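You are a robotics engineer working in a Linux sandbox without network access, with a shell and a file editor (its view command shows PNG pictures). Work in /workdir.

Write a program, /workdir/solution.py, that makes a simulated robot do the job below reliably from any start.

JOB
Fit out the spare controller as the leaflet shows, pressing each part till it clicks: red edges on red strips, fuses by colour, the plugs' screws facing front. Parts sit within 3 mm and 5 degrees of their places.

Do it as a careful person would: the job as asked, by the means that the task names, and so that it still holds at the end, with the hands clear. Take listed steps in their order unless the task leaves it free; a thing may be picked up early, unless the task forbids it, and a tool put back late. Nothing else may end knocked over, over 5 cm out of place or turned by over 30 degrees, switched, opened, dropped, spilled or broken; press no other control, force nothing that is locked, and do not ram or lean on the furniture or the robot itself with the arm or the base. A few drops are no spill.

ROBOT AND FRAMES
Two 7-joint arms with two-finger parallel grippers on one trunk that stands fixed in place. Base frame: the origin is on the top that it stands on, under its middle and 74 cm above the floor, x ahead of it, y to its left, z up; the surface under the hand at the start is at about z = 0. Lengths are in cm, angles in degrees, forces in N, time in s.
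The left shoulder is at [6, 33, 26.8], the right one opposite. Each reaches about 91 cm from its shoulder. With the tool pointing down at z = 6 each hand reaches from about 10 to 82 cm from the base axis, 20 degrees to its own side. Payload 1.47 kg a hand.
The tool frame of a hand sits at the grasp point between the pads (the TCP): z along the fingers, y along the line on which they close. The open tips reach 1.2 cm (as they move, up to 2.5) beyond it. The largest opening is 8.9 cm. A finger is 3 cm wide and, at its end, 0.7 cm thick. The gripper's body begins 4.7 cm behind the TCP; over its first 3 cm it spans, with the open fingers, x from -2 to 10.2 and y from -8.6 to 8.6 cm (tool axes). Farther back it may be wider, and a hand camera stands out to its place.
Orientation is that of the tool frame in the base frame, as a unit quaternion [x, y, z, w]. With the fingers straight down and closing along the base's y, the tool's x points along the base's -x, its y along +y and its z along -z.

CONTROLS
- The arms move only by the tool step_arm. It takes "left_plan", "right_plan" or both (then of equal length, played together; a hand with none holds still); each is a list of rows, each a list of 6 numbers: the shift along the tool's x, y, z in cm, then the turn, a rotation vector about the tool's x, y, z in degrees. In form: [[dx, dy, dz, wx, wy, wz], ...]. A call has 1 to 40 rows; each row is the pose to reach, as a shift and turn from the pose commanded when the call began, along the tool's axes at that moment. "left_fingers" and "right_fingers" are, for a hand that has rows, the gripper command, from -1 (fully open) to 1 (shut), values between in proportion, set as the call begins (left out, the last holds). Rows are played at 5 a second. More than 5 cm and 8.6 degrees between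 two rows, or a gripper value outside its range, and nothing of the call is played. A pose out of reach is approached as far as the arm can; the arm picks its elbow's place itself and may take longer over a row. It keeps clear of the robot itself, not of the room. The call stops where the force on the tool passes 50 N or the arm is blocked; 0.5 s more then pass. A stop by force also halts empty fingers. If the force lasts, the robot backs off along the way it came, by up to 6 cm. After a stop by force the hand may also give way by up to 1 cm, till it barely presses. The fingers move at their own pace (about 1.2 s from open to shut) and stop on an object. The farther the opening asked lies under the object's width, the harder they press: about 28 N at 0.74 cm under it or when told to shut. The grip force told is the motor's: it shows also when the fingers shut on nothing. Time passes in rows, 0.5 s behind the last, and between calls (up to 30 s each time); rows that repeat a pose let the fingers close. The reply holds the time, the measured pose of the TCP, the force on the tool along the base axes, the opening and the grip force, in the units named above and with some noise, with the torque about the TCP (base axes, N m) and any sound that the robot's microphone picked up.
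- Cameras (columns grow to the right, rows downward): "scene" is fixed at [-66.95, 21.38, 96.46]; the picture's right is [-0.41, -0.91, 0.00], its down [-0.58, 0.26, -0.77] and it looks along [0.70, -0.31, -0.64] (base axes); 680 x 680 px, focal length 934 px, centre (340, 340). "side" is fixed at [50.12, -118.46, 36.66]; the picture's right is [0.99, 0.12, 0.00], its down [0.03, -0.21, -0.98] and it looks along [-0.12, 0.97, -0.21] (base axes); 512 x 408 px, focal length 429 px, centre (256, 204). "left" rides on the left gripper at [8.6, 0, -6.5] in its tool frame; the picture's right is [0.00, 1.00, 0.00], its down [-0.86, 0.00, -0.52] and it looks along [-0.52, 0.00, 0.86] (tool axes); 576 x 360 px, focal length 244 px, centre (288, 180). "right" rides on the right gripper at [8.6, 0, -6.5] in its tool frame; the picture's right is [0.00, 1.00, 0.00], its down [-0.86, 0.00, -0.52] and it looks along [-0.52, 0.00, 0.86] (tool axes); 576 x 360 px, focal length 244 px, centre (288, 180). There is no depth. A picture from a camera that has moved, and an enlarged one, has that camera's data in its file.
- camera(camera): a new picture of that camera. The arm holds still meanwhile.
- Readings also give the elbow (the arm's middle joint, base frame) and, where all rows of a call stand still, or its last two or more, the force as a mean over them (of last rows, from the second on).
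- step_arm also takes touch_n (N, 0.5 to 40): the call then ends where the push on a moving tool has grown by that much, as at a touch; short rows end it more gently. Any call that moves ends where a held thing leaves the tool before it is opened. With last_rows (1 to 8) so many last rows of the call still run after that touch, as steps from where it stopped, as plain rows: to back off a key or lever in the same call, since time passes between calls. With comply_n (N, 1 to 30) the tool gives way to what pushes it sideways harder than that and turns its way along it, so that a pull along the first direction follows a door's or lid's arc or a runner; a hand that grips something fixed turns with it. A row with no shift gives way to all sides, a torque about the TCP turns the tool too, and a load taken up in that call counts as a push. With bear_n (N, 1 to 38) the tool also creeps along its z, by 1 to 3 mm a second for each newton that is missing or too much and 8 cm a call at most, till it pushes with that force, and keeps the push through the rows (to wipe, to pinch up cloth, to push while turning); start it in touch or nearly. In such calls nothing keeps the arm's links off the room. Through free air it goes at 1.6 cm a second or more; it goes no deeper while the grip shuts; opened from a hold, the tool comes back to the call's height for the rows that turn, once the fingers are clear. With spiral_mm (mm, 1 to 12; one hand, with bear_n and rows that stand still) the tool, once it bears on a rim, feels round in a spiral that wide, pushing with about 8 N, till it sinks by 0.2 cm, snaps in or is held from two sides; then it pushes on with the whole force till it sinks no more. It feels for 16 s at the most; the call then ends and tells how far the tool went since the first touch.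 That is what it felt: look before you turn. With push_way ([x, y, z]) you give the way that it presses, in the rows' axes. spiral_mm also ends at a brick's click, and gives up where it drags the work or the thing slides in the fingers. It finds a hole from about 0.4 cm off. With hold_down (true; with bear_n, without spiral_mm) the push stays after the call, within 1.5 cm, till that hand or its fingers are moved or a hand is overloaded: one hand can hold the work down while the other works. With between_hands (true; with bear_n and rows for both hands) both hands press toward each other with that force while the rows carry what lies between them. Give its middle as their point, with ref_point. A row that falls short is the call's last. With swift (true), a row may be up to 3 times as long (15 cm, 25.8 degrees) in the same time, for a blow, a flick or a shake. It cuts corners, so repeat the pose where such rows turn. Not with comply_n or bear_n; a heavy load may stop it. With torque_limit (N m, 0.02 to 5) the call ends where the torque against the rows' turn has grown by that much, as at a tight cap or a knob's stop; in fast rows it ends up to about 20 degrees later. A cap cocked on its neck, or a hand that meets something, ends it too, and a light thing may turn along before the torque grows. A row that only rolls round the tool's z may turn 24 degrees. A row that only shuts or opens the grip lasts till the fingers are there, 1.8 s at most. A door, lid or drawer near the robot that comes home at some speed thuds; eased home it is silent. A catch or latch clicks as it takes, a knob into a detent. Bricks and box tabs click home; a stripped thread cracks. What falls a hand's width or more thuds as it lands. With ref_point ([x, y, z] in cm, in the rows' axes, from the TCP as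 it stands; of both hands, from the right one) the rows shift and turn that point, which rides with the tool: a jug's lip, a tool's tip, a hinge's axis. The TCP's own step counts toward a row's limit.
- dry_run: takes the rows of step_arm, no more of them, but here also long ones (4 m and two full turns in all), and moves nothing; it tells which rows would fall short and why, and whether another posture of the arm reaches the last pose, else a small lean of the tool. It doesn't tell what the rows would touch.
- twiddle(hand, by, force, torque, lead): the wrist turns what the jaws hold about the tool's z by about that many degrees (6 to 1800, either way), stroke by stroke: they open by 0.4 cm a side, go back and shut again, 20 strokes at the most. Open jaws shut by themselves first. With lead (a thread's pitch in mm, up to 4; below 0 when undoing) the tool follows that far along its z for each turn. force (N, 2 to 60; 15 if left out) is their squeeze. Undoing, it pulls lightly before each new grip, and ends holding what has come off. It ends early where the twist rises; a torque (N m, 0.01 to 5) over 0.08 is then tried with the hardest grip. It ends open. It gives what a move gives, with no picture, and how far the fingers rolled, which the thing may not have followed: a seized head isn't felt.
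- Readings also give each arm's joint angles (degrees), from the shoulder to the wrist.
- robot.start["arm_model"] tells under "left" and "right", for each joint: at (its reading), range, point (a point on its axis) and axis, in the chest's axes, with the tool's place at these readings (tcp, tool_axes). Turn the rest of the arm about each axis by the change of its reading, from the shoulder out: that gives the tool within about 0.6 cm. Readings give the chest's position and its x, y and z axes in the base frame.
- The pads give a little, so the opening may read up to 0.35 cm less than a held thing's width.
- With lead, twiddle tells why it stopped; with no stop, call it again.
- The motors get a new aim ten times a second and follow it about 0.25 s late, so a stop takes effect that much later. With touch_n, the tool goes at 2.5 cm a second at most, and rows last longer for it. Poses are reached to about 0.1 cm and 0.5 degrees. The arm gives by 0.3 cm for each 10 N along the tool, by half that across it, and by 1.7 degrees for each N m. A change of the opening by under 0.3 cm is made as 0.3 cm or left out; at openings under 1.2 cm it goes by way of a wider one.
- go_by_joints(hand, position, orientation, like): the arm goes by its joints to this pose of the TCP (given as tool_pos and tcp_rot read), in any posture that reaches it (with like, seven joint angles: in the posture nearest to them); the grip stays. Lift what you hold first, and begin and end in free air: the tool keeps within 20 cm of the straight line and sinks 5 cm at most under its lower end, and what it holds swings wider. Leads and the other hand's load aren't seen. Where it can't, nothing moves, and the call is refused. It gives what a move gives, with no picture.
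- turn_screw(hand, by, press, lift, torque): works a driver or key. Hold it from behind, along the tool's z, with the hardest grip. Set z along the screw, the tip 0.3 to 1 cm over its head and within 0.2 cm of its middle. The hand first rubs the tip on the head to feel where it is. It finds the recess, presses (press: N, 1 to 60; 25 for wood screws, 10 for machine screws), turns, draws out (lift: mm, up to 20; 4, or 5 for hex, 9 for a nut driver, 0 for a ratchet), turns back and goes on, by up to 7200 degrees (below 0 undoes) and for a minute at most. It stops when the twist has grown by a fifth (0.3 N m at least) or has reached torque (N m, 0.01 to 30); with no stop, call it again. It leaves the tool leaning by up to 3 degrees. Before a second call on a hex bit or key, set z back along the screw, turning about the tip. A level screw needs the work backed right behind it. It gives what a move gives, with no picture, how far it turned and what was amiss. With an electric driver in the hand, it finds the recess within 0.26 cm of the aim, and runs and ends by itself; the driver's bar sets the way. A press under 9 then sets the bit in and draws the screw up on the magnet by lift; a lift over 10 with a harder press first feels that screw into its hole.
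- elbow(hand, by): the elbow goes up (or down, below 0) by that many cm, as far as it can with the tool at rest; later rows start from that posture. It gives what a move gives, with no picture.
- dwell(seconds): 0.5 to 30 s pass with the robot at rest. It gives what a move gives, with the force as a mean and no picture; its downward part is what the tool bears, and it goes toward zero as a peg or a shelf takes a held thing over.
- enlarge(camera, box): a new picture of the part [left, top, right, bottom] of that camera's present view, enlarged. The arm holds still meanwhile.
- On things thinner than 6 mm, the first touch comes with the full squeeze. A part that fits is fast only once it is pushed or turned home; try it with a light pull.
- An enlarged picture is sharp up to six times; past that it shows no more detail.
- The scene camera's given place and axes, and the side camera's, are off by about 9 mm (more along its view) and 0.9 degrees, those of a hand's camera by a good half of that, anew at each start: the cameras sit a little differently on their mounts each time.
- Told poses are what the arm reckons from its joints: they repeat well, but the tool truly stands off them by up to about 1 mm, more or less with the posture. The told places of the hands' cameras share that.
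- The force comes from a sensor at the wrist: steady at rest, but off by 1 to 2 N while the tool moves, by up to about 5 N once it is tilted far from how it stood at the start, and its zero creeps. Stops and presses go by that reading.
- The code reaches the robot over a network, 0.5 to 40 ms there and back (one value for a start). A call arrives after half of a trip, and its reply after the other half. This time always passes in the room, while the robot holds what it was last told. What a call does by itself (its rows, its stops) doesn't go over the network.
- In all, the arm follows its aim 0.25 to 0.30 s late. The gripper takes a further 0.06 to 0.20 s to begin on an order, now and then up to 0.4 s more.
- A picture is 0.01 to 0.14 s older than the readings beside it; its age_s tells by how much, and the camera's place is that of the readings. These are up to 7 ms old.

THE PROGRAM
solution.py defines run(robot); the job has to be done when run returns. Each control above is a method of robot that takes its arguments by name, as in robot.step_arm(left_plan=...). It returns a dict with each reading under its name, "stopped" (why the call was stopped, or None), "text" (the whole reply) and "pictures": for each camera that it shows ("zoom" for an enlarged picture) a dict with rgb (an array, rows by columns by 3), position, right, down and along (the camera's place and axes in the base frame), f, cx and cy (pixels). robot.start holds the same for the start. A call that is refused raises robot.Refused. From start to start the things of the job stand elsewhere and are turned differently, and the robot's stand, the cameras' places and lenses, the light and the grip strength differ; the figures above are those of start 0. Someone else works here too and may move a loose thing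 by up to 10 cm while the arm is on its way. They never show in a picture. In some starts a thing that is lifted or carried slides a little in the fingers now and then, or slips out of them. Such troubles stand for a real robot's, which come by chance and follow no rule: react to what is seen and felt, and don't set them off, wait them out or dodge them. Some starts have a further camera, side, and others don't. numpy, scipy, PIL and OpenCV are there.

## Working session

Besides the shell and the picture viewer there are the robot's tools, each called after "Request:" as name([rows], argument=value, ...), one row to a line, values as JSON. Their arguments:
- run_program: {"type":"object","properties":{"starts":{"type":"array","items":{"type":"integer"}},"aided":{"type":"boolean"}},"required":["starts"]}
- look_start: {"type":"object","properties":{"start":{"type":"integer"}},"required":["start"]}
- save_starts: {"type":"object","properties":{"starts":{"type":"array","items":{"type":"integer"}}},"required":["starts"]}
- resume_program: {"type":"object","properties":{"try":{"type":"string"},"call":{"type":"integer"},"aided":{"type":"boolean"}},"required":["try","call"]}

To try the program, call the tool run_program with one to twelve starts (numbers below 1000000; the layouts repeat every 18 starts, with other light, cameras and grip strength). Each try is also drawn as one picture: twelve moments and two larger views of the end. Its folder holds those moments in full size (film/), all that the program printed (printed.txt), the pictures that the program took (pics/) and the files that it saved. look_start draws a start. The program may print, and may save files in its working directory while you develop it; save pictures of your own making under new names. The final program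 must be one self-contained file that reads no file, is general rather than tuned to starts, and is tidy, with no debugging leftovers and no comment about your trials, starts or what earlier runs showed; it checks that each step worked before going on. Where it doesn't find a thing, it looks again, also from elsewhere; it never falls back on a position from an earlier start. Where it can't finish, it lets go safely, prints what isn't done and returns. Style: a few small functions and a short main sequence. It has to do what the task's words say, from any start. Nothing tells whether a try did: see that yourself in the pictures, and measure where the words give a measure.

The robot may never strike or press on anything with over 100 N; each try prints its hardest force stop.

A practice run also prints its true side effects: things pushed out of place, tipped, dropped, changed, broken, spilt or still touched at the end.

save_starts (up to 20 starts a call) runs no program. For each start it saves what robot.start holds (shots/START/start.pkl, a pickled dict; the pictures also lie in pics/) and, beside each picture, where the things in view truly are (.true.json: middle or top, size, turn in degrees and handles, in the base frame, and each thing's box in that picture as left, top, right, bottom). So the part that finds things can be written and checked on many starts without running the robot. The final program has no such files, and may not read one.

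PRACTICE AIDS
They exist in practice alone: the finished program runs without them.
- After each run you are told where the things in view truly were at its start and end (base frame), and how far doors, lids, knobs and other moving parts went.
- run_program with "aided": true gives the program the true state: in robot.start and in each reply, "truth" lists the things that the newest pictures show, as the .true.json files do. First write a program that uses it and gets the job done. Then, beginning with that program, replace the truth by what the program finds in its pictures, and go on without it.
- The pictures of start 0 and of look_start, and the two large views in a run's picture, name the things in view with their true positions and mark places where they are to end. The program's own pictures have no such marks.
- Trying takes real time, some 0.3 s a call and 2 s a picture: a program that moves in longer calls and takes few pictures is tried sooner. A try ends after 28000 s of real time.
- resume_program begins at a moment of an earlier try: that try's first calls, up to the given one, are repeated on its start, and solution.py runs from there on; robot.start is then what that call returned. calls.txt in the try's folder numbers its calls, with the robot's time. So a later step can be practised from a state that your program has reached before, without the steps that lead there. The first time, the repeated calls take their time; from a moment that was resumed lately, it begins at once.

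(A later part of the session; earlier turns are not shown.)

View /workdir/v/m.png

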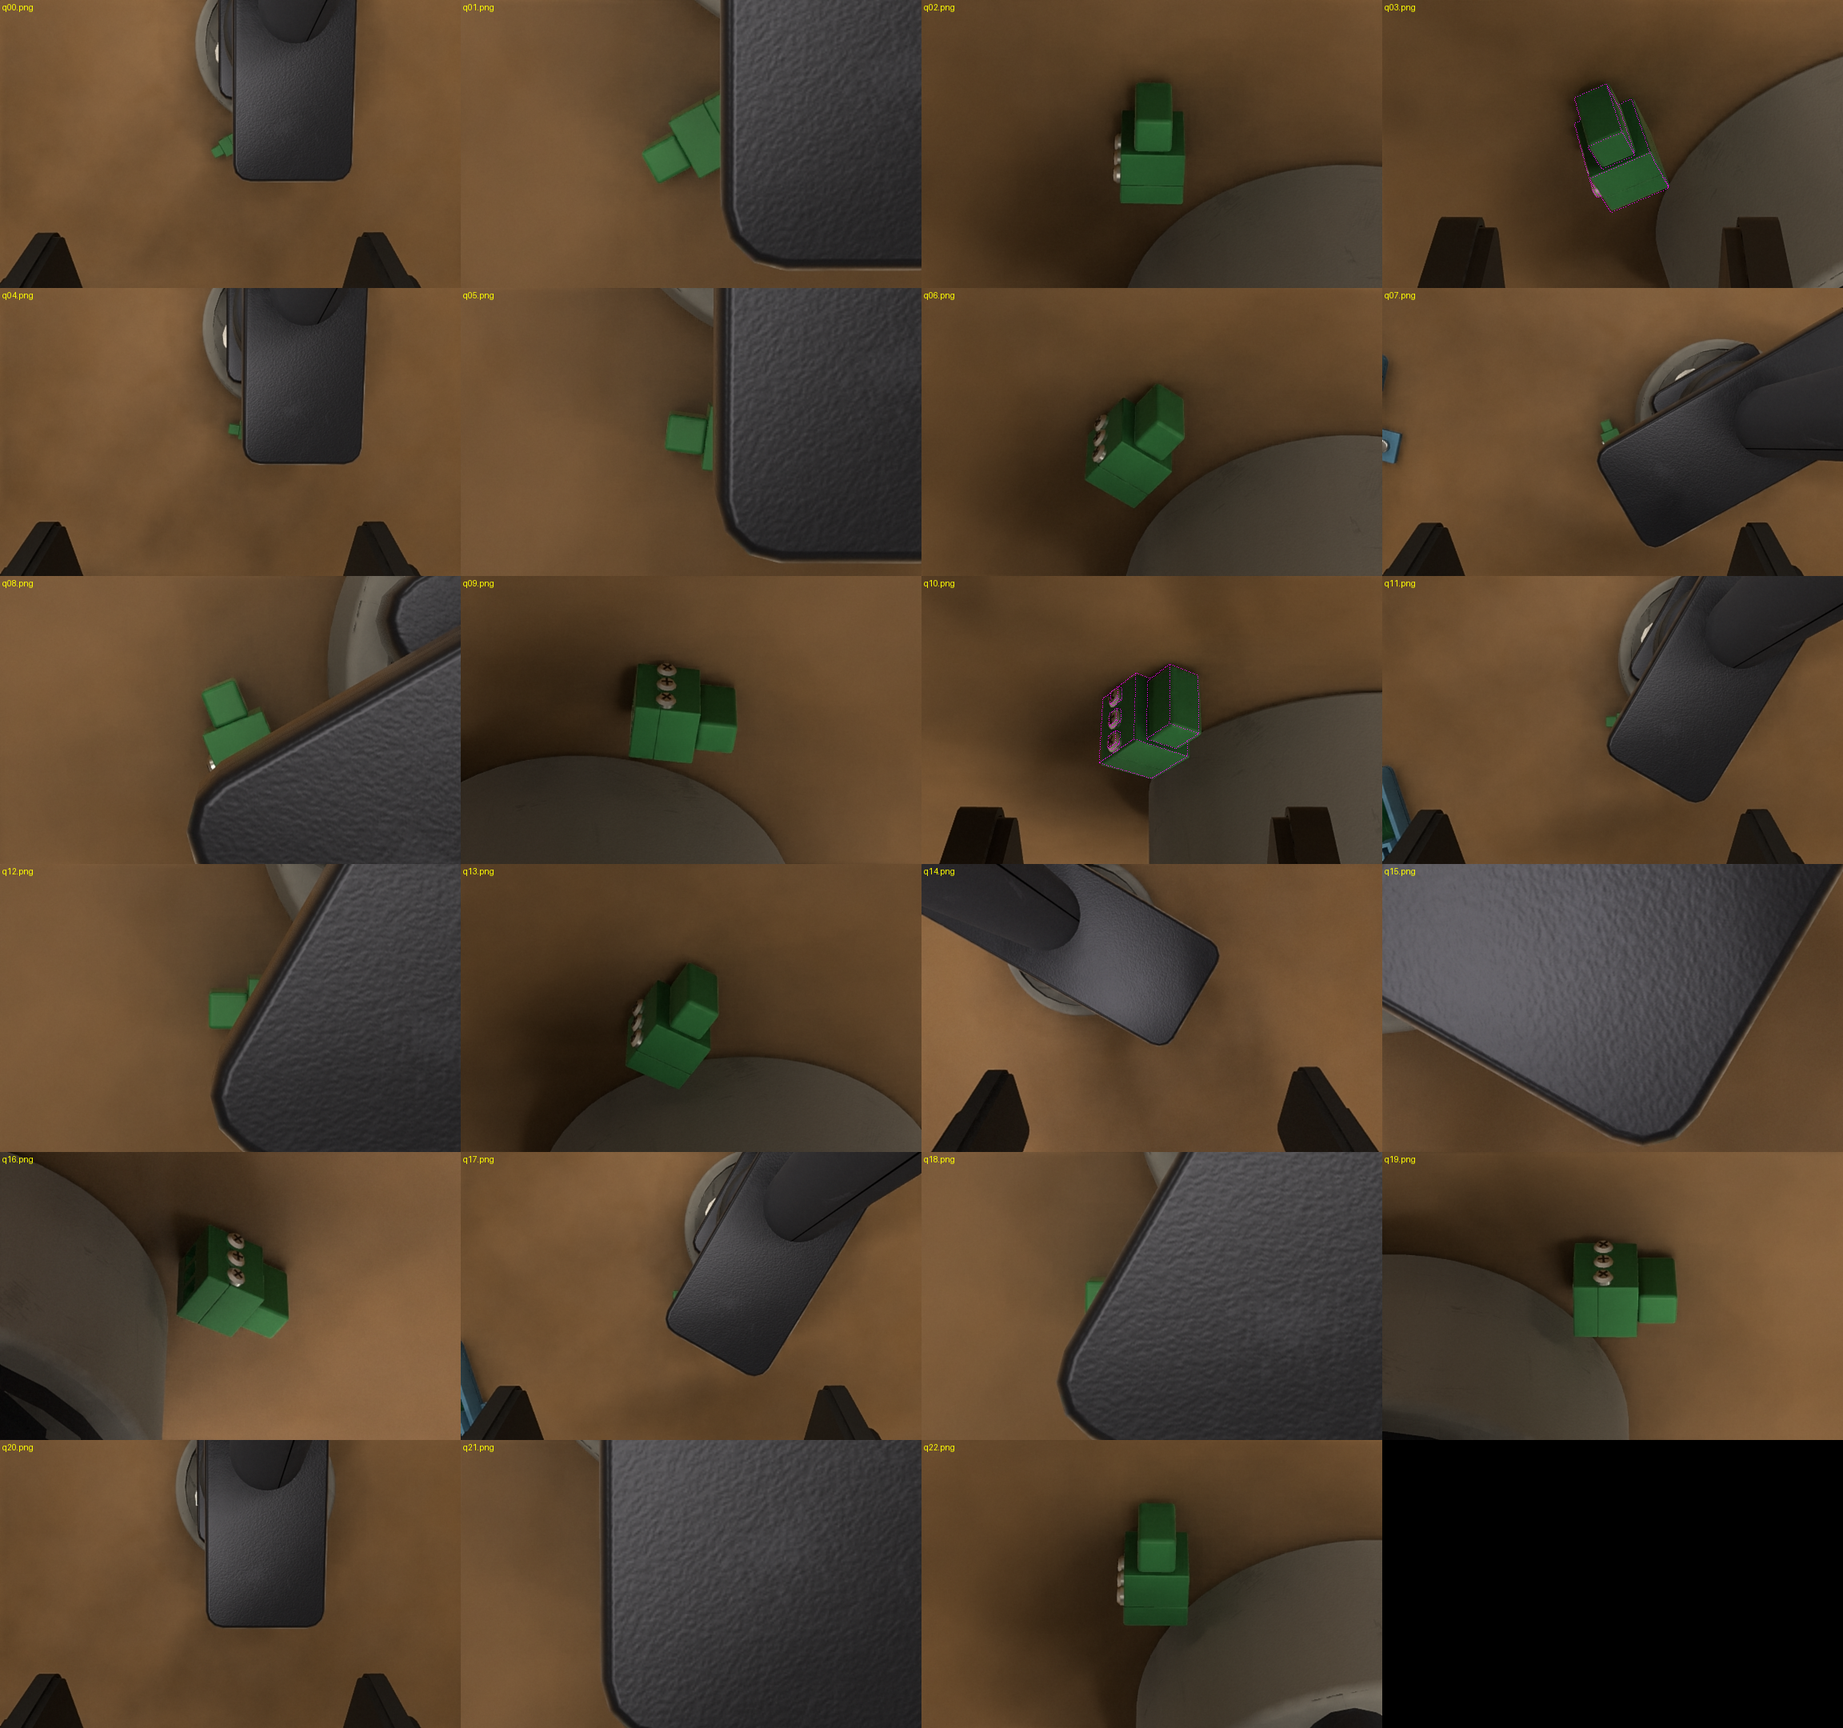

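```bash
cd /workdir && cat src/d_vision.py
```

```text
# ---------------------------------------------------------------- fitting models to pictures

def tone(rgb):
    """Brightness and two hues, on a log scale so that shade changes little but the first."""
    r, g, b = np.moveaxis(np.log(np.asarray(rgb, np.float32) + 12), -1, 0)
    return np.stack([(r + g + b) / 6, (r - b) * .7, g - (r + b) / 2], -1)


def colour_table():
    """How unlike (0 to 1) every RGB value is to each colour, allowing for shade and glare."""
    tones = tone(np.stack(np.meshgrid(*[np.arange(2, 256, 4)] * 3, indexing="ij"), -1))
    table = np.ones((len(PALETTE), 64, 64, 64), np.float32)
    for unlike, (name, rgb) in zip(table, PALETTE.items()):
        shades = (.55, .75, 1, 1.25) if name == "white" else (.3, .42, .55, .75, 1, 1.25)
        for shade, glare in itertools.product(shades, (0, 15) if name == "table" else (0, 15, 35, 65, 110)):
            miss = np.square((tones - tone(np.multiply(rgb, shade) + glare)) / np.float32([.2, .22, .17])).sum(-1)
            np.minimum(unlike, miss + glare / 250, out=unlike)
    return table


UNLIKE = colour_table()
LEAST_UNLIKE = UNLIKE.min(0)


class View:
    """A picture from a hand's camera, balanced so that the bench has its usual hue."""

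    def __init__(self, picture, arm):
        self.arm, self.posture, self.other_posture = arm, arm.joints, arm.other.joints
        self.tool = arm.pose  # dev
        self.rgb, self.f = picture["rgb"], picture["f"]
        self.centre = np.array([picture["cx"], picture["cy"]]) - .5
        self.size = np.array(self.rgb.shape[1::-1])
        smooth = cv2.GaussianBlur(self.rgb.astype(np.float32), (0, 0), .7)
        if arm.balance is None:
            bench = (abs(tone(smooth) - tone(PALETTE["table"])) < [.5, .22, .13]).all(-1)
            arm.balance = PALETTE["table"] / np.median(smooth[bench], 0) if bench.any() else np.ones(3)
        self.tone = tone(smooth * arm.balance)
        self.levels = np.minimum(smooth * arm.balance / 4, 63).astype(np.uint8)
        self.told = shift(*picture["position"])
        self.told[:3, :3] = Rotation.from_matrix(np.transpose([picture[k] for k in ("right", "down", "along")])).as_matrix()

    @property
    def pose(self):
        return self.told @ self.arm.mount

    def pixels(self, points):
        """Where points given in the camera's frame show."""
        return points[..., :2] / np.maximum(points[..., 2:], .1) * self.f + self.centre

    def project(self, points):
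        return self.pixels(carry(inv(self.pose), np.asarray(points, float)))

    def rays(self, pixels):
        return np.c_[(pixels - self.centre) / self.f, np.ones(len(pixels))]

    def ground(self, pixels, height=0):
        """The points at a height that pixels show."""
        rays, origin = self.rays(pixels) @ self.pose[:3, :3].T, self.pose[:3, 3]
        return origin + rays * (height - origin[2]) / np.minimum(rays[:, 2:], -.05)

    def unlike(self, colour):
        return UNLIKE[COLOURS.index(colour)][tuple(np.moveaxis(self.levels, -1, 0))]

    def bench(self):
        """Where the bare bench shows."""
        off = self.tone - tone(PALETTE["table"])
        wooden = (off[..., 0] > -.42) & (off[..., 0] < .25) & (off[..., 1] > -.14) & (off[..., 1] < .2) & (abs(off[..., 2]) < .1)
        return ndimage.binary_opening(wooden, np.ones((3, 3)), border_value=1)

    def mask(self, colour):
        """Where a colour shows."""
        mask = self.unlike(colour) < np.minimum(.8, LEAST_UNLIKE[tuple(np.moveaxis(self.levels, -1, 0))] + .08)
        if colour not in ("black", "white"):
            mask &= norm(self.tone[..., 1:], axis=-1) > .55 * norm(tone(PALETTE[colour])[1:])
        return mask & ~self.bench

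    def everywhere(self, height):
        """For each pixel, the point at a height that it shows."""
        return self.ground(np.indices(self.size[::-1])[::-1].reshape(2, -1).T, height).reshape(*self.size[::-1], 3)

    def changes(self, earlier):
        """Where the picture shows a thing that an earlier one from about the same place does not."""
        source = earlier.project(self.everywhere(2)).astype(np.float32)
        before = cv2.remap(earlier.tone, source, None, cv2.INTER_LINEAR, borderMode=cv2.BORDER_REPLICATE)
        offset = cv2.phaseCorrelate(self.tone[..., 1].copy(), before[..., 1].copy(), cv2.createHanningWindow(self.size, cv2.CV_32F))[0]
        before = ndimage.shift(before, (-offset[1], -offset[0], 0), order=1, mode="nearest")
        change = np.maximum(self.tone - cv2.dilate(before, None), cv2.erode(before, None) - self.tone).max(-1)
        changed = ndimage.binary_closing(cv2.blur(change, (3, 3)) > .07, np.ones((3, 3))) & ~self.bench
        return ndimage.binary_opening(changed, np.ones((5, 5)))

    def blank(self, mask):
        """Makes a part of the picture count as bare bench."""
        self.levels[mask] = np.array(PALETTE["table"]) // 4

    def lookup(self, mask, points):
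        """What a mask of the picture holds where points show; False for those out of view."""
        pixels = self.project(points).reshape(len(points), -1, 2).astype(np.float32)
        return cv2.remap(np.uint8(mask), pixels, None, cv2.INTER_NEAREST).reshape(np.shape(points)[:-1]) > 0

    def likeness(self, pixels):
        """For each colour, how much more (up to 1) pixels look like it than like the bench."""
        levels = cv2.remap(self.levels, pixels.astype(np.float32), None, cv2.INTER_NEAREST)
        unlike = UNLIKE[:, levels[..., 0], levels[..., 1], levels[..., 2]]
        return (unlike[0] - unlike) * ((pixels >= 0) & (pixels < self.size - 1)).all(-1)


def cast(scene, rays):
    """Depth, colour and normal of what rays meet in a scene of (model, pose in the camera's frame)."""
    depth, colour, normal = np.full(len(rays), 1e3), np.zeros(len(rays), int), np.zeros((len(rays), 3))
    every = np.arange(len(rays))
    for model, pose in scene:
        origin, slopes = inv(pose)[:3, 3], (1 / (rays @ pose[:3, :3] + 1e-9)).astype(np.float32).T[:, :, None]
        low, high = ((side - origin).astype(np.float32).T[:, None] * slopes for side in (model.low, model.high))
        entries = np.minimum(low, high)
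        entry = entries.max(0)
        entry[(entry > np.maximum(low, high).min(0)) | (entry < 0)] = 2e3
        first = entry.argmin(1)
        hit = entry[every, first] < depth
        depth[hit], colour[hit] = entry[every, first][hit], model.colour[first[hit]]
        normal[hit] = pose[:3, :3].T[entries[:, every, first].argmax(0)[hit]]
    return depth, colour, normal


def hidden(scene, camera, points):
    """The share of the points that a scene of (model, pose) hides from a camera."""
    points = carry(inv(camera), points)
    return (cast([(model, inv(camera) @ pose) for model, pose in scene], points / points[:, 2:])[0] < points[:, 2]).mean()


def shaded(view, colour, normal):
    """The tone expected of faces with these colours and normals."""
    light = np.where(colour > 0, .55 + .45 * abs(normal @ view.told[2, :3]), .8)
    return tone(np.array(list(PALETTE.values()), float)[colour] * light[:, None])


def outline(view, model, pose, others, spacing):
    """Visible points on a model's edges, with their pixels, the edges' normals and the expected contrast."""
    step = spacing * norm(carry(pose, model.middle)) / view.f
    points, axes = [], []
    for low, size in zip(model.low, model.high - model.low):
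        for axis, (a, b) in itertools.product(range(3), itertools.product((0, 1), repeat=2)):
            count = int(size[axis] / step + .6) * (size.min() > .02)      # a label adds colour only
            along = np.outer((np.arange(count) + .5) / max(count, 1), np.eye(3)[axis])
            points.append(low + (np.roll([0, a, b], axis) + along) * size)
            axes += [axis] * count
    points = np.vstack(points)
    seen = carry(pose, points)
    pixels = view.pixels(seen)
    across = (view.pixels(seen + .01 * pose[:3, :3].T[axes]) - pixels)[:, ::-1] * [1, -1]
    inside = (seen[:, 2] > 1) & (pixels > 4).all(1) & (pixels < view.size - 5).all(1)
    points, seen, pixels, across = points[inside], seen[inside], pixels[inside], across[inside]
    across /= norm(across, axis=1)[:, None] + 1e-9
    one, two = (cast([(model, pose), *others], view.rays(pixels + side * .25 * across)) for side in BOTH)
    differ = one[1] != two[1]
    visible = abs(np.minimum(one[0], two[0]) - seen[:, 2]) < .04 + seen[:, 2] / view.f
    visible &= differ | (abs((one[2] * two[2]).sum(1)) < .9)
    contrast = (shaded(view, *two[1:]) - shaded(view, *one[1:])) * differ[:, None]
    return points[visible], pixels[visible], across[visible], contrast[visible]


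def snap(view, pixels, across, contrast, radius):
    """The picture's edges next to the expected ones, and how distinct they are. A wide search looks at coarse edges only."""
    scale = max(1, radius / 6)
    tones = cv2.GaussianBlur(view.tone, (0, 0), .7 * scale) if scale > 1 else view.tone
    steps = np.arange(-radius - scale, radius + 1.1 * scale, scale / 2)
    lines = pixels[:, None] + steps[:, None] * across[:, None]
    profile = sum(cv2.remap(tones, np.float32(lines + side * across[:, None, ::-1] * [1, -1]), None, cv2.INTER_LINEAR,
                            borderMode=cv2.BORDER_REPLICATE) for side in (-1.5, 0, 1.5)) / 3
    slope, steps, strength = profile[:, 2:] - profile[:, :-2], steps[2:-2], norm(contrast, axis=1)[:, None]
    slope = np.where(strength > .15, (slope * contrast[:, None]).sum(2) / (strength + 1e-9), norm(slope, axis=2) * (scale == 1))
    peaks = slope[:, 1:-1] * (slope[:, 1:-1] >= slope[:, 2:]) * (slope[:, 1:-1] > slope[:, :-2])
    best, every = (peaks * np.exp(-(steps / radius) ** 2)).argmax(1), np.arange(len(pixels))
    a, b, c = (slope[every, best + k] for k in range(3))
    offset = steps[best] + scale / 4 * np.clip((a - c) / (a - 2 * b + c - 1e-9), -1, 1)
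    return pixels + offset[:, None] * across, np.clip(b / .08 / scale ** .5, 0, 1) * (peaks[every, best] > .015)


def fit(sights, spread, radii=(12, 6, 3, 3), spacing=7):
    """Finds the values for which models best meet the edges in pictures.

    sights(values) lists (view, model, its pose in the camera's frame, other such models and poses).
    The values are expected near zero, within `spread`. Also returns each sight's share of edges met.
    """
    values, prior = np.zeros(len(spread)), np.diag(1 / np.square(spread))
    for radius in radii:
        edges = []
        for view, model, pose, others in sights(values):
            points, pixels, across, contrast = outline(view, model, pose, others, spacing)
            found, weight = snap(view, pixels, across, contrast, radius) if len(points) else (pixels, np.zeros(0))
            edges.append((points, across, found, weight))

        def misses(at):
            return np.concatenate([((view.pixels(carry(pose, points)) - found) * across).sum(1)
                                   for (view, _, pose, _), (points, across, found, _) in zip(sights(at), edges)])

        miss, weight = misses(values), np.concatenate([edge[3] for edge in edges])
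        slopes = np.transpose([(misses(values + 1e-4 * unit) - miss) / 1e-4 for unit in np.eye(len(values))])
        change = np.zeros(len(values))
        for _ in range(8):
            trust = weight / (1 + ((miss + slopes @ change) / (radius / 4)) ** 2) / (2 * radius)
            change = -np.linalg.solve(slopes.T @ (slopes * trust[:, None]) + prior, slopes.T @ (trust * miss) + prior @ values)
        values = values + change
    met = np.split(weight * (abs(miss + slopes @ change) < 1.3), np.cumsum([len(edge[0]) for edge in edges])[:-1])
    return values, np.array([share.sum() / (len(share) + 5) for share in met])


def lattice(view, model, point, count, fineness):
    """A square of pixels round a point, `fineness` of them across the model, and the area (cm2) of each."""
    step = norm(model.size) / fineness
    offsets = np.stack(np.meshgrid(row(count, 1), row(count, 1)), -1)
    return view.project(point) + offsets * step * view.f / max(carry(inv(view.pose), point)[2], 1), step ** 2


def resemblance(view, model, pose, others=()):
    """The area that has the colours of a model in this pose, less the area that is bare bench; and the whole area."""
    pixels, area = lattice(view, model, carry(pose, model.middle), 72, 64)
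    rays, eye = view.rays(pixels.reshape(-1, 2)), inv(view.pose)
    depth, colour, _ = cast([(model, eye @ pose)], rays)
    shown = depth < cast([(other, eye @ place) for other, place in others], rays)[0]
    return view.likeness(pixels).reshape(len(COLOURS), -1)[colour[shown], shown].sum() * area, shown.sum() * area


def guesses(view, model, rest, spot, count):
    """The likeliest poses of a model that lies near a spot in a given way, turned any way about the vertical."""
    found, eye = [], inv(view.pose)
    middle = carry(shift(*spot[:2], 0) @ rest, model.middle)
    wide, narrow = (lattice(view, model, middle, size, 28)[0] for size in (55, 31))
    windows = np.lib.stride_tricks.sliding_window_view(view.likeness(wide), (25, 25), (1, 2))
    for angle in range(0, 360, 10):
        pose = shift(*spot[:2], 0) @ turn("z", angle) @ rest
        colour = cast([(model, eye @ pose)], view.rays(narrow.reshape(-1, 2)))[1].reshape(31, 31)
        score = windows[(colour[colour > 0], *np.nonzero(colour))].sum(0)
        down, right = np.unravel_index(score.argmax(), score.shape)
        found.append((score.max(), shift(*view.ground(wide[None, down + 15, right + 15], middle[2])[0] - middle) @ pose))
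    best = []
    for _, pose in sorted(found, key=lambda guess: -guess[0]):
        if len(best) < count and all(norm(untwist(inv(pose) @ other)[3:]) > 45 for other in best):
            best.append(pose)
    return best


def settle(views, model, pose, spread, others=(), radii=(14, 7, 3, 3)):
    """Fits a model's pose to pictures, within `spread` along and about the base's axes. Also returns the share of edges met.

    All but the first picture may be a little out of place.
    """
    pivot = shift(*carry(pose, model.middle))

    def moved(values):
        return pivot @ twist(values[:6]) @ inv(pivot) @ pose

    def sights(values):
        eyes = [inv(view.pose) @ shift(*error) for view, error in zip(views, np.r_[0, 0, 0, values[6:]].reshape(-1, 3))]
        return [(view, model, eye @ moved(values), [(other, eye @ place) for other, place in others]) for view, eye in zip(views, eyes)]

    values, shares = fit(sights, np.r_[spread, np.full(3 * len(views) - 3, .08)], radii)
    return moved(values), shares.mean()


def facing(views, model, pose, others):
    """How much better (cm2) the colours of a model agree with pictures as it is than when turned half round."""
    def agreement(view, guess):
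        return resemblance(view, model, settle([view], model, guess, [.1, .1, .1, 2, 2, 2], others, (7, 3))[0], others)[0]

    return sum(agreement(view, pose) - agreement(view, pose @ turn("z", 180)) for view in views)
```

```bash
cd /workdir && ls && wc -l src/*.py && cat src/a_geometry.py src/b_models.py src/b_parts.py
```

```text
__pycache__
ba.py
brief.sh
build.py
cal005.npy
cal005b.npy
calchk.py
ck.py
dev.py
drops.py
ed.py
eng.py
exp
grasp_stats.py
kin.py
lib.py
mfit.py
mfit2.py
mfit3.py
mont.py
o.sh
off.py
ortho.py
pf.py
pics
plan.py
rec.py
rec2.py
runs
shots
show.sh
solution.py
src
start0
summ.py
summ2.py
t.py
t1.py
t2.py
t3.py
t4.py
t5.py
t6.py
truths.py
v
why.py
  123 src/a_geometry.py
   93 src/b_models.py
   77 src/b_parts.py
  272 src/c_arm.py
  267 src/d_vision.py
   65 src/e_cell.py
  141 src/f_survey.py
  161 src/g_finding.py
  322 src/h_handling.py
  190 src/i_fitting.py
 1711 total
"""Fits out the spare controller: drivers, processor, relay, fuses, plugs, fan bridge and fan.

Everything is modelled as coloured boxes. The hand cameras are calibrated on the controller, and a
part is located by fitting its model to enlarged pictures. A part that lies on its side is passed
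from one hand to the other to bring it upright. Lengths are in cm, angles in degrees, and poses are
4 x 4 matrices in the base frame unless their name says otherwise.
"""
import collections
import functools
import itertools

import cv2
import numpy as np
from numpy.linalg import inv, norm
from scipy import ndimage
from scipy.optimize import least_squares
from scipy.spatial.transform import Rotation


class Trouble(Exception):
    """A step could not be planned, or its check failed."""


# ---------------------------------------------------------------- poses and boxes

def shift(x, y, z):
    pose = np.eye(4)
    pose[:3, 3] = x, y, z
    return pose


def twist(six):
    """The pose given by a shift and a rotation vector."""
    pose = shift(*six[:3])
    pose[:3, :3] = Rotation.from_rotvec(six[3:], degrees=True).as_matrix()
    return pose


def untwist(pose):
    return np.r_[pose[:3, 3], Rotation.from_matrix(pose[:3, :3]).as_rotvec(degrees=True)]


def turn(axis, angle):
    return twist(angle * np.eye(6)[3 + "xyz".index(axis)])


def carry(pose, points):
    return points @ np.swapaxes(pose[..., :3, :3], -1, -2) + (pose[:3, 3] if pose.ndim == 2 else pose[:, None, :3, 3])


def heading(vector):
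    return np.degrees(np.arctan2(vector[1], vector[0]))


PALETTE = dict(table=(135, 103, 72), red=(185, 50, 46), blue=(35, 80, 150), tray=(90, 150, 205),
               green=(65, 160, 95), pcb=(35, 90, 55), black=(42, 42, 42), white=(200, 200, 196),
               gold=(170, 135, 60), orange=(215, 115, 45), yellow=(212, 168, 42), metal=(170, 170, 168))
COLOURS = list(PALETTE)


def box(colour, x, y, dx, dy, bottom, top):
    return [(COLOURS.index(colour), x - dx / 2, y - dy / 2, bottom, x + dx / 2, y + dy / 2, top)]


def boxes(colour, xs, ys, dx, dy, bottom, top):
    return [box(colour, x, y, dx, dy, bottom, top)[0] for x in xs for y in ys]


def walls(colour, x, y, outer, inner, bottom, top):
    """Four walls round a rectangular hole."""
    (ox, oy), (ix, iy) = outer, inner
    return (boxes(colour, x + BOTH * (ox + ix) / 4, [y], (ox - ix) / 2, oy, bottom, top)
            + boxes(colour, [x], y + BOTH * (oy + iy) / 4, ix, (oy - iy) / 2, bottom, top))


def row(count, pitch):
    return (np.arange(count) - (count - 1) / 2) * pitch


BOTH = row(2, 2)


class Model:
    """A rigid thing made of coloured boxes."""

    def __init__(self, pieces):
        pieces = np.array(pieces, float)
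        self.colour, self.low, self.high = pieces[:, 0].astype(int), pieces[:, 1:4], pieces[:, 4:]
        self.middle = (self.low.min(0) + self.high.max(0)) / 2
        self.size = self.high.max(0) - self.low.min(0)
        self.corners = np.vstack([list(itertools.product(*zip(low, high))) for low, high in zip(self.low, self.high)])

    def hull(self):
        """One box round it all."""
        return Model([[0, *self.low.min(0), *self.high.max(0)]])

    def body(self):
        """The model without its pins and labels."""
        return Model(np.c_[self.colour, self.low, self.high][(self.high - self.low).min(1) > .1])

    @functools.lru_cache
    def skin(self, spacing):
        """Points on the faces of all boxes."""
        points = []
        for low, high in zip(self.low, self.high):
            steps = [np.linspace(0, 1, int(np.ceil(length / spacing)) + 1) for length in high - low]
            grid = np.array(list(itertools.product(*steps)))
            points.append(low + grid[((grid == 0) | (grid == 1)).any(1)] * (high - low))
        return np.vstack(points)

    def lying(self, turned):
        """Its pose on the bench when turned in this way, with its middle over the origin."""
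        return shift(*-carry(turned, self.middle)[:2], -carry(turned, self.corners)[:, 2].min()) @ turned

    def distance(self, points):
        """How far points lie outside the boxes (negative inside)."""
        best = np.full(points.shape[:-1], np.inf)
        for low, high in zip(self.low, self.high):
            out = np.maximum(low - points, points - high)
            best = np.minimum(best, norm(np.maximum(out, 0), axis=-1) + np.minimum(out.max(-1), 0))
        return best
# ---------------------------------------------------------------- the things of the job
# The controller's frame has x to the right and y to the back, as in the leaflet's view from above.
# A part's frame is turned like the controller's once the part is fitted, with z = 0 at its lowest point.

PCB_TOP = 1.2
DRIVER_X = row(5, 2.8)
PLUG_X = {3: -5.6, 4: -0.8, 6: 5.0}
FUSE_X = dict(red=4.6, yellow=7.4)


def controller_model():
    z = PCB_TOP
    pieces = box("pcb", 0, 0, 17.3, 12.7, 0, z + .03) + walls("tray", 0, 0, (18, 13.4), (17.3, 12.7), 0, 1.58)
    pieces += boxes("tray", BOTH * 10.1, [0], 2.2, 2.4, 0, .4) + boxes("metal", DRIVER_X, [.8], .45, .45, z, 1.95)
    for colour, side in (("red", -1), ("black", 1)):
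        pieces += boxes(colour, DRIVER_X + side * .635, [.8], .377, 2.144, z, 2.05)
        pieces += box(colour, -5.4, -4 + side * 1.27, 3.92, .377, z, 2.05)
        pieces += walls("black", .8 + side * .6, -4, (1.2, 2.1), (.135, 1.045), z, 2.2)
        pieces += walls("tray", side * 8.1, .8, (1.0, 4.19), (.44, 3.635), z, 2.2)
    for poles, x in PLUG_X.items():
        pieces += walls("green", x, 5, (poles * .508 + .19, 1.095), (poles * .508 - .125, .775), z, 2.1)
    for colour, x in FUSE_X.items():
        pieces += walls("black", x, -4, (.745, 2.09), (.14, 1.52), z, 2.09) + box(colour, x, -4, 1.935, 3.23, z, z + .035)
    return Model(pieces)


def driver_model():
    return Model(box("red", -.637, 0, .286, 2.03, .58, 1.0) + box("black", .637, 0, .286, 2.03, .58, .83)
                 + box("white", .143, 0, 1.274, 2.03, .83, 1.0) + box("blue", 0, 0, .87, 1.3, 1.0, 2.29)
                 + boxes("gold", BOTH * .635, row(8, .254), .07, .07, 0, .58))


def processor_model():
    return Model(box("black", 0, 0, 4.99, 2.85, .84, 1.0) + box("red", 0, -1.27, 3.83, .33, .59, 1.01)
                 + box("black", 0, 1.27, 3.83, .26, .59, .84) + box("metal", .9, 0, 1.8, 1.6, 1.0, 1.3)
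                 + box("metal", -2.25, 0, .69, .87, 1.0, 1.27) + boxes("gold", row(15, .254), BOTH * 1.27, .07, .07, 0, .59))


def relay_model():
    return Model(box("orange", 0, 0, 2.27, 1.72, .82, 3.19) + boxes("gold", BOTH * .6, BOTH * .3, .07, .36, 0, .82))


def fuse_model(colour):
    return Model(box(colour, 0, 0, .36, 1.78, .655, 1.71) + box(colour, 0, 0, .5, 1.88, 1.71, 1.885)
                 + boxes("metal", [0], BOTH * .46, .07, .517, 0, .655))


def plug_model(poles):
    length, xs = poles * .508, row(poles, .508)
    return Model(box("green", 0, 0, length - .015, 1.285, .78, 2.06) + box("green", 0, 0, length - .19, .7, 0, .78)
                 + boxes("metal", xs, [-.69], .28, .1, 1.3, 1.58) + boxes("black", xs, [.105], .32, .4, 2.0, 2.063))


def bridge_model():
    return Model(boxes("white", BOTH * 8.1, [0], .37, 3.52, 0, 3.5) + boxes("white", BOTH * 7.8, [0], 1.02, 4.82, 3.5, 3.8)
                 + boxes("white", [0], BOTH * 1.98, 14.58, .86, 3.5, 3.8) + boxes("white", BOTH * 2.5, [0], 1.26, 3.1, 3.5, 3.8)
                 + walls("white", 0, 0, (4.68, 4.68), (4.08, 4.08), 3.8, 4.3))


def fan_model():
    return Model(box("black", 0, 0, 3.99, 3.99, 0, 1.48) + boxes("white", [0], [0], 1.45, .8, 1.48, 1.49)
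                 + boxes("white", [0], [0], .8, 1.45, 1.48, 1.49))


CONTROLLER = controller_model()
LITTER = Model(box("table", 0, 0, 400, 400, -10, 4.4))     # the layer in which loose parts may lie
LEAFLET_HEIGHT, LEAFLET_SLOPE = 27, 1.95


# ---------------------------------------------------------------- the robot's own shape

DOWN = turn("y", 180)
CAMERA = np.array([[0, -.856, -.517, 8.62], [1, 0, 0, 0], [0, -.517, .856, -6.5], [0, 0, 0, 1]])
FULL_OPENING = 8.9
MAST = Model(box("black", 0, 0, 9.8, 6, 0, 9) + box("black", 0, 0, 6, 9.8, 0, 9) + box("black", 0, 0, 8, 8, 0, 9)
             + box("black", -2, 0, 18.5, 5.4, 8.5, 12) + box("black", -2, 0, 6, 4.4, 12, 40) + box("black", -6, 0, 10, 6, 40, 90))
PALM = Model(box("white", 0, 0, 6.4, 9, -8, -4) + box("white", 0, 0, 7.6, 10.4, -18, -8)
             + box("black", -4.9, 0, 2.6, 3.6, -12.3, -8) + box("black", 8.9, 0, 3.4, 3.2, -10.2, -6.4))


def tip_length(opening):
    """How far the finger tips reach beyond the TCP; the linkage swings them forward as they shut."""
    return np.sqrt(5.5 ** 2 - (opening / 2 - .9) ** 2) - 3


@functools.lru_cache
def finger_model(opening, travel=0):
    """Both fingers; `travel` adds the room that each sweeps as it shuts."""
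    half, tip = opening / 2, tip_length(opening)
    return Model(boxes("black", [0], BOTH * (half + .33 - travel / 2), 3.1, .66 + travel, tip - 4, tip)
                 + boxes("black", [0], BOTH * (half + 1), 1.6, .7, tip - 4, tip - .45)
                 + boxes("black", [0], BOTH * (half + 1.4), 3.1, 2.4, tip - 6.5, tip - 4)
                 + boxes("black", [0], BOTH * (half + 3.3), 1.4, 1.6, tip - 9, tip - 4.5))
# ---------------------------------------------------------------- parts and ways to hold them

class Grip:
    """The tool's pose in the part's frame, and the width that the fingers close on."""

    def __init__(self, tool, width, cost):
        self.tool, self.width, self.cost = tool, width, cost


def grip_at(axis, width, tip, lean, flip, cost):
    """Fingers closing along the part's x or y, their tips at `tip`, leaning away from straight down."""
    tool = shift(*tip) @ turn("z", 90 * (axis == "x")) @ turn("y", lean) @ DOWN @ turn("z", 180 * flip)
    return Grip(tool @ shift(0, 0, -tip_length(width)), width, cost)


def top_grips(*ways):
    """Grips for fitting, from (axis, width, height of the tips), the best first."""
    return [grip_at(axis, width, (0, 0, height), 0, flip, k) for k, (axis, width, height) in enumerate(ways) for flip in (0, 1)]


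def low_grips(ceiling, *ways, leans=(90, 105)):
    """Grips from the side or from below that leave the part free above `ceiling`, from (axis, width, reach past the middle)."""
    grips = []
    for (axis, width, reach), flip in itertools.product(ways, (0, 1)):
        grips.append(grip_at(axis, width, (0, 0, ceiling), 180, flip, 1))
        for side, lean in itertools.product(BOTH, leans):
            tip = turn("z", 90 * (axis == "x")) @ shift(-side * reach, 0, ceiling) @ turn("y", side * lean) @ shift(side * 1.55, 0, 0)
            grips.append(grip_at(axis, width, tip[:3, 3], side * lean, flip, (lean - leans[0]) / 10))
    return grips


class Part:
    """A part: its seat on the controller, how deep it goes in, its ways to lie on the bench and to be held."""

    def __init__(self, name, colour, model, seat, depth, rests, top, low, symmetry=1, pad_x=0, span=0, pushes=(20, 24)):
        self.name, self.colour, self.model, self.depth, self.top, self.low = name, colour, model, depth, top, low
        self.pad = np.array([pad_x, 0, model.high[:, 2].max()])     # where finger tips may press on it ...
        self.span = span            # ... and how far apart
        self.pushes = pushes        # the forces with which it may be pressed while in the fingers
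        self.seats = [shift(*seat) @ turn("z", 360 * k / symmetry) for k in range(symmetry)]
        self.rests = [model.lying(turn(axis, angle)) for axis, angle in rests]
        sizes = (model.high - model.low)[model.colour == COLOURS.index(colour)]
        self.area = (sizes * np.roll(sizes, 1, 1)).sum() / 2    # how much of its colour shows, on average
        self.fitted = False
        self.left_at = None         # its pose, if it was left loose in its socket


def part_list():
    """The parts in the leaflet's order."""
    upright, upturned, sides = [("x", 0)], [("x", 180)], [("x", -90), ("x", 90), ("y", -90), ("y", 90)]
    parts = [Part(f"stepper driver {k + 1}", "blue", driver_model(), (x, .8, 1.47), .58,
                  [("y", -105), ("y", 105), ("x", -106), ("x", 106)] + upright + upturned,
                  top_grips(("y", 1.3, 1.15), ("y", 1.3, 1.5)), low_grips(1.2, ("y", 2.03, .5), ("x", 1.56, .7)))
             for k, x in enumerate(DRIVER_X)]
    parts.append(Part("processor board", "black", processor_model(), (-5.4, -4, 1.46), .59, upright + upturned,
                      top_grips(("x", 5.05, .42)), low_grips(1.1, ("y", 2.85, 0)), pad_x=-.3, pushes=()))
    parts.append(Part("relay", "orange", relay_model(), (.8, -4, 1.38), .82, sides[::2] + upright + upturned,
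                      top_grips(("x", 2.27, 1.6), ("x", 2.27, 2.2), ("y", 1.72, 2.2)), low_grips(1.85, ("x", 2.27, .55), ("y", 1.72, .8)),
                      symmetry=2))
    for colour, x in FUSE_X.items():
        fuse = Part(f"{colour} fuse", colour, fuse_model(colour), (x, -4, 1.435), .655, [("y", -87)],
                    top_grips(("y", 1.85, .9), ("y", 1.85, 1.42), ("x", .5, .9)), low_grips(1.2, ("y", 1.8, .2), leans=[87]), symmetry=2)
        fuse.rests.append(shift(0, 0, .5))
        parts.append(fuse)
    for poles, x in PLUG_X.items():
        length = poles * .508
        parts.append(Part(f"{poles}-pole plug", "green", plug_model(poles), (x, 5, 1.32), .78, upright + sides + upturned,
                          top_grips(("x", length, 1.05), ("x", length, 1.52), ("y", 1.3, 1.05)),
                          low_grips(1.27, ("x", length, .4), ("y", 1.3, length / 2 - .3))))
    by_deck = [grip_at("y", 4.82, (x, 0, 4.1), 180, flip, 1) for x in BOTH * 4.3 for flip in (0, 1)]
    by_deck += [Grip(shift(x, side * .9, 3.65) @ turn("x", side * 90) @ turn("z", flip) @ shift(0, 0, -tip_length(.3)), .3, 1)
                for x in BOTH * 4.8 for side in BOTH for flip in (0, 180)]
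    parts.append(Part("fan bridge", "white", bridge_model(), (0, .8, 1.3), .9, upright + upturned + sides[:1],
                      top_grips(("y", 4.82, 3.15)), by_deck, symmetry=2, span=3.7))
    parts.append(Part("fan", "black", fan_model(), (0, .8, 5.1), .5, upright + upturned,
                      top_grips(("x", 3.99, .7), ("y", 3.99, .7)), low_grips(1.2, ("x", 3.99, 0), ("y", 3.99, 0)), symmetry=4))
    return parts
```

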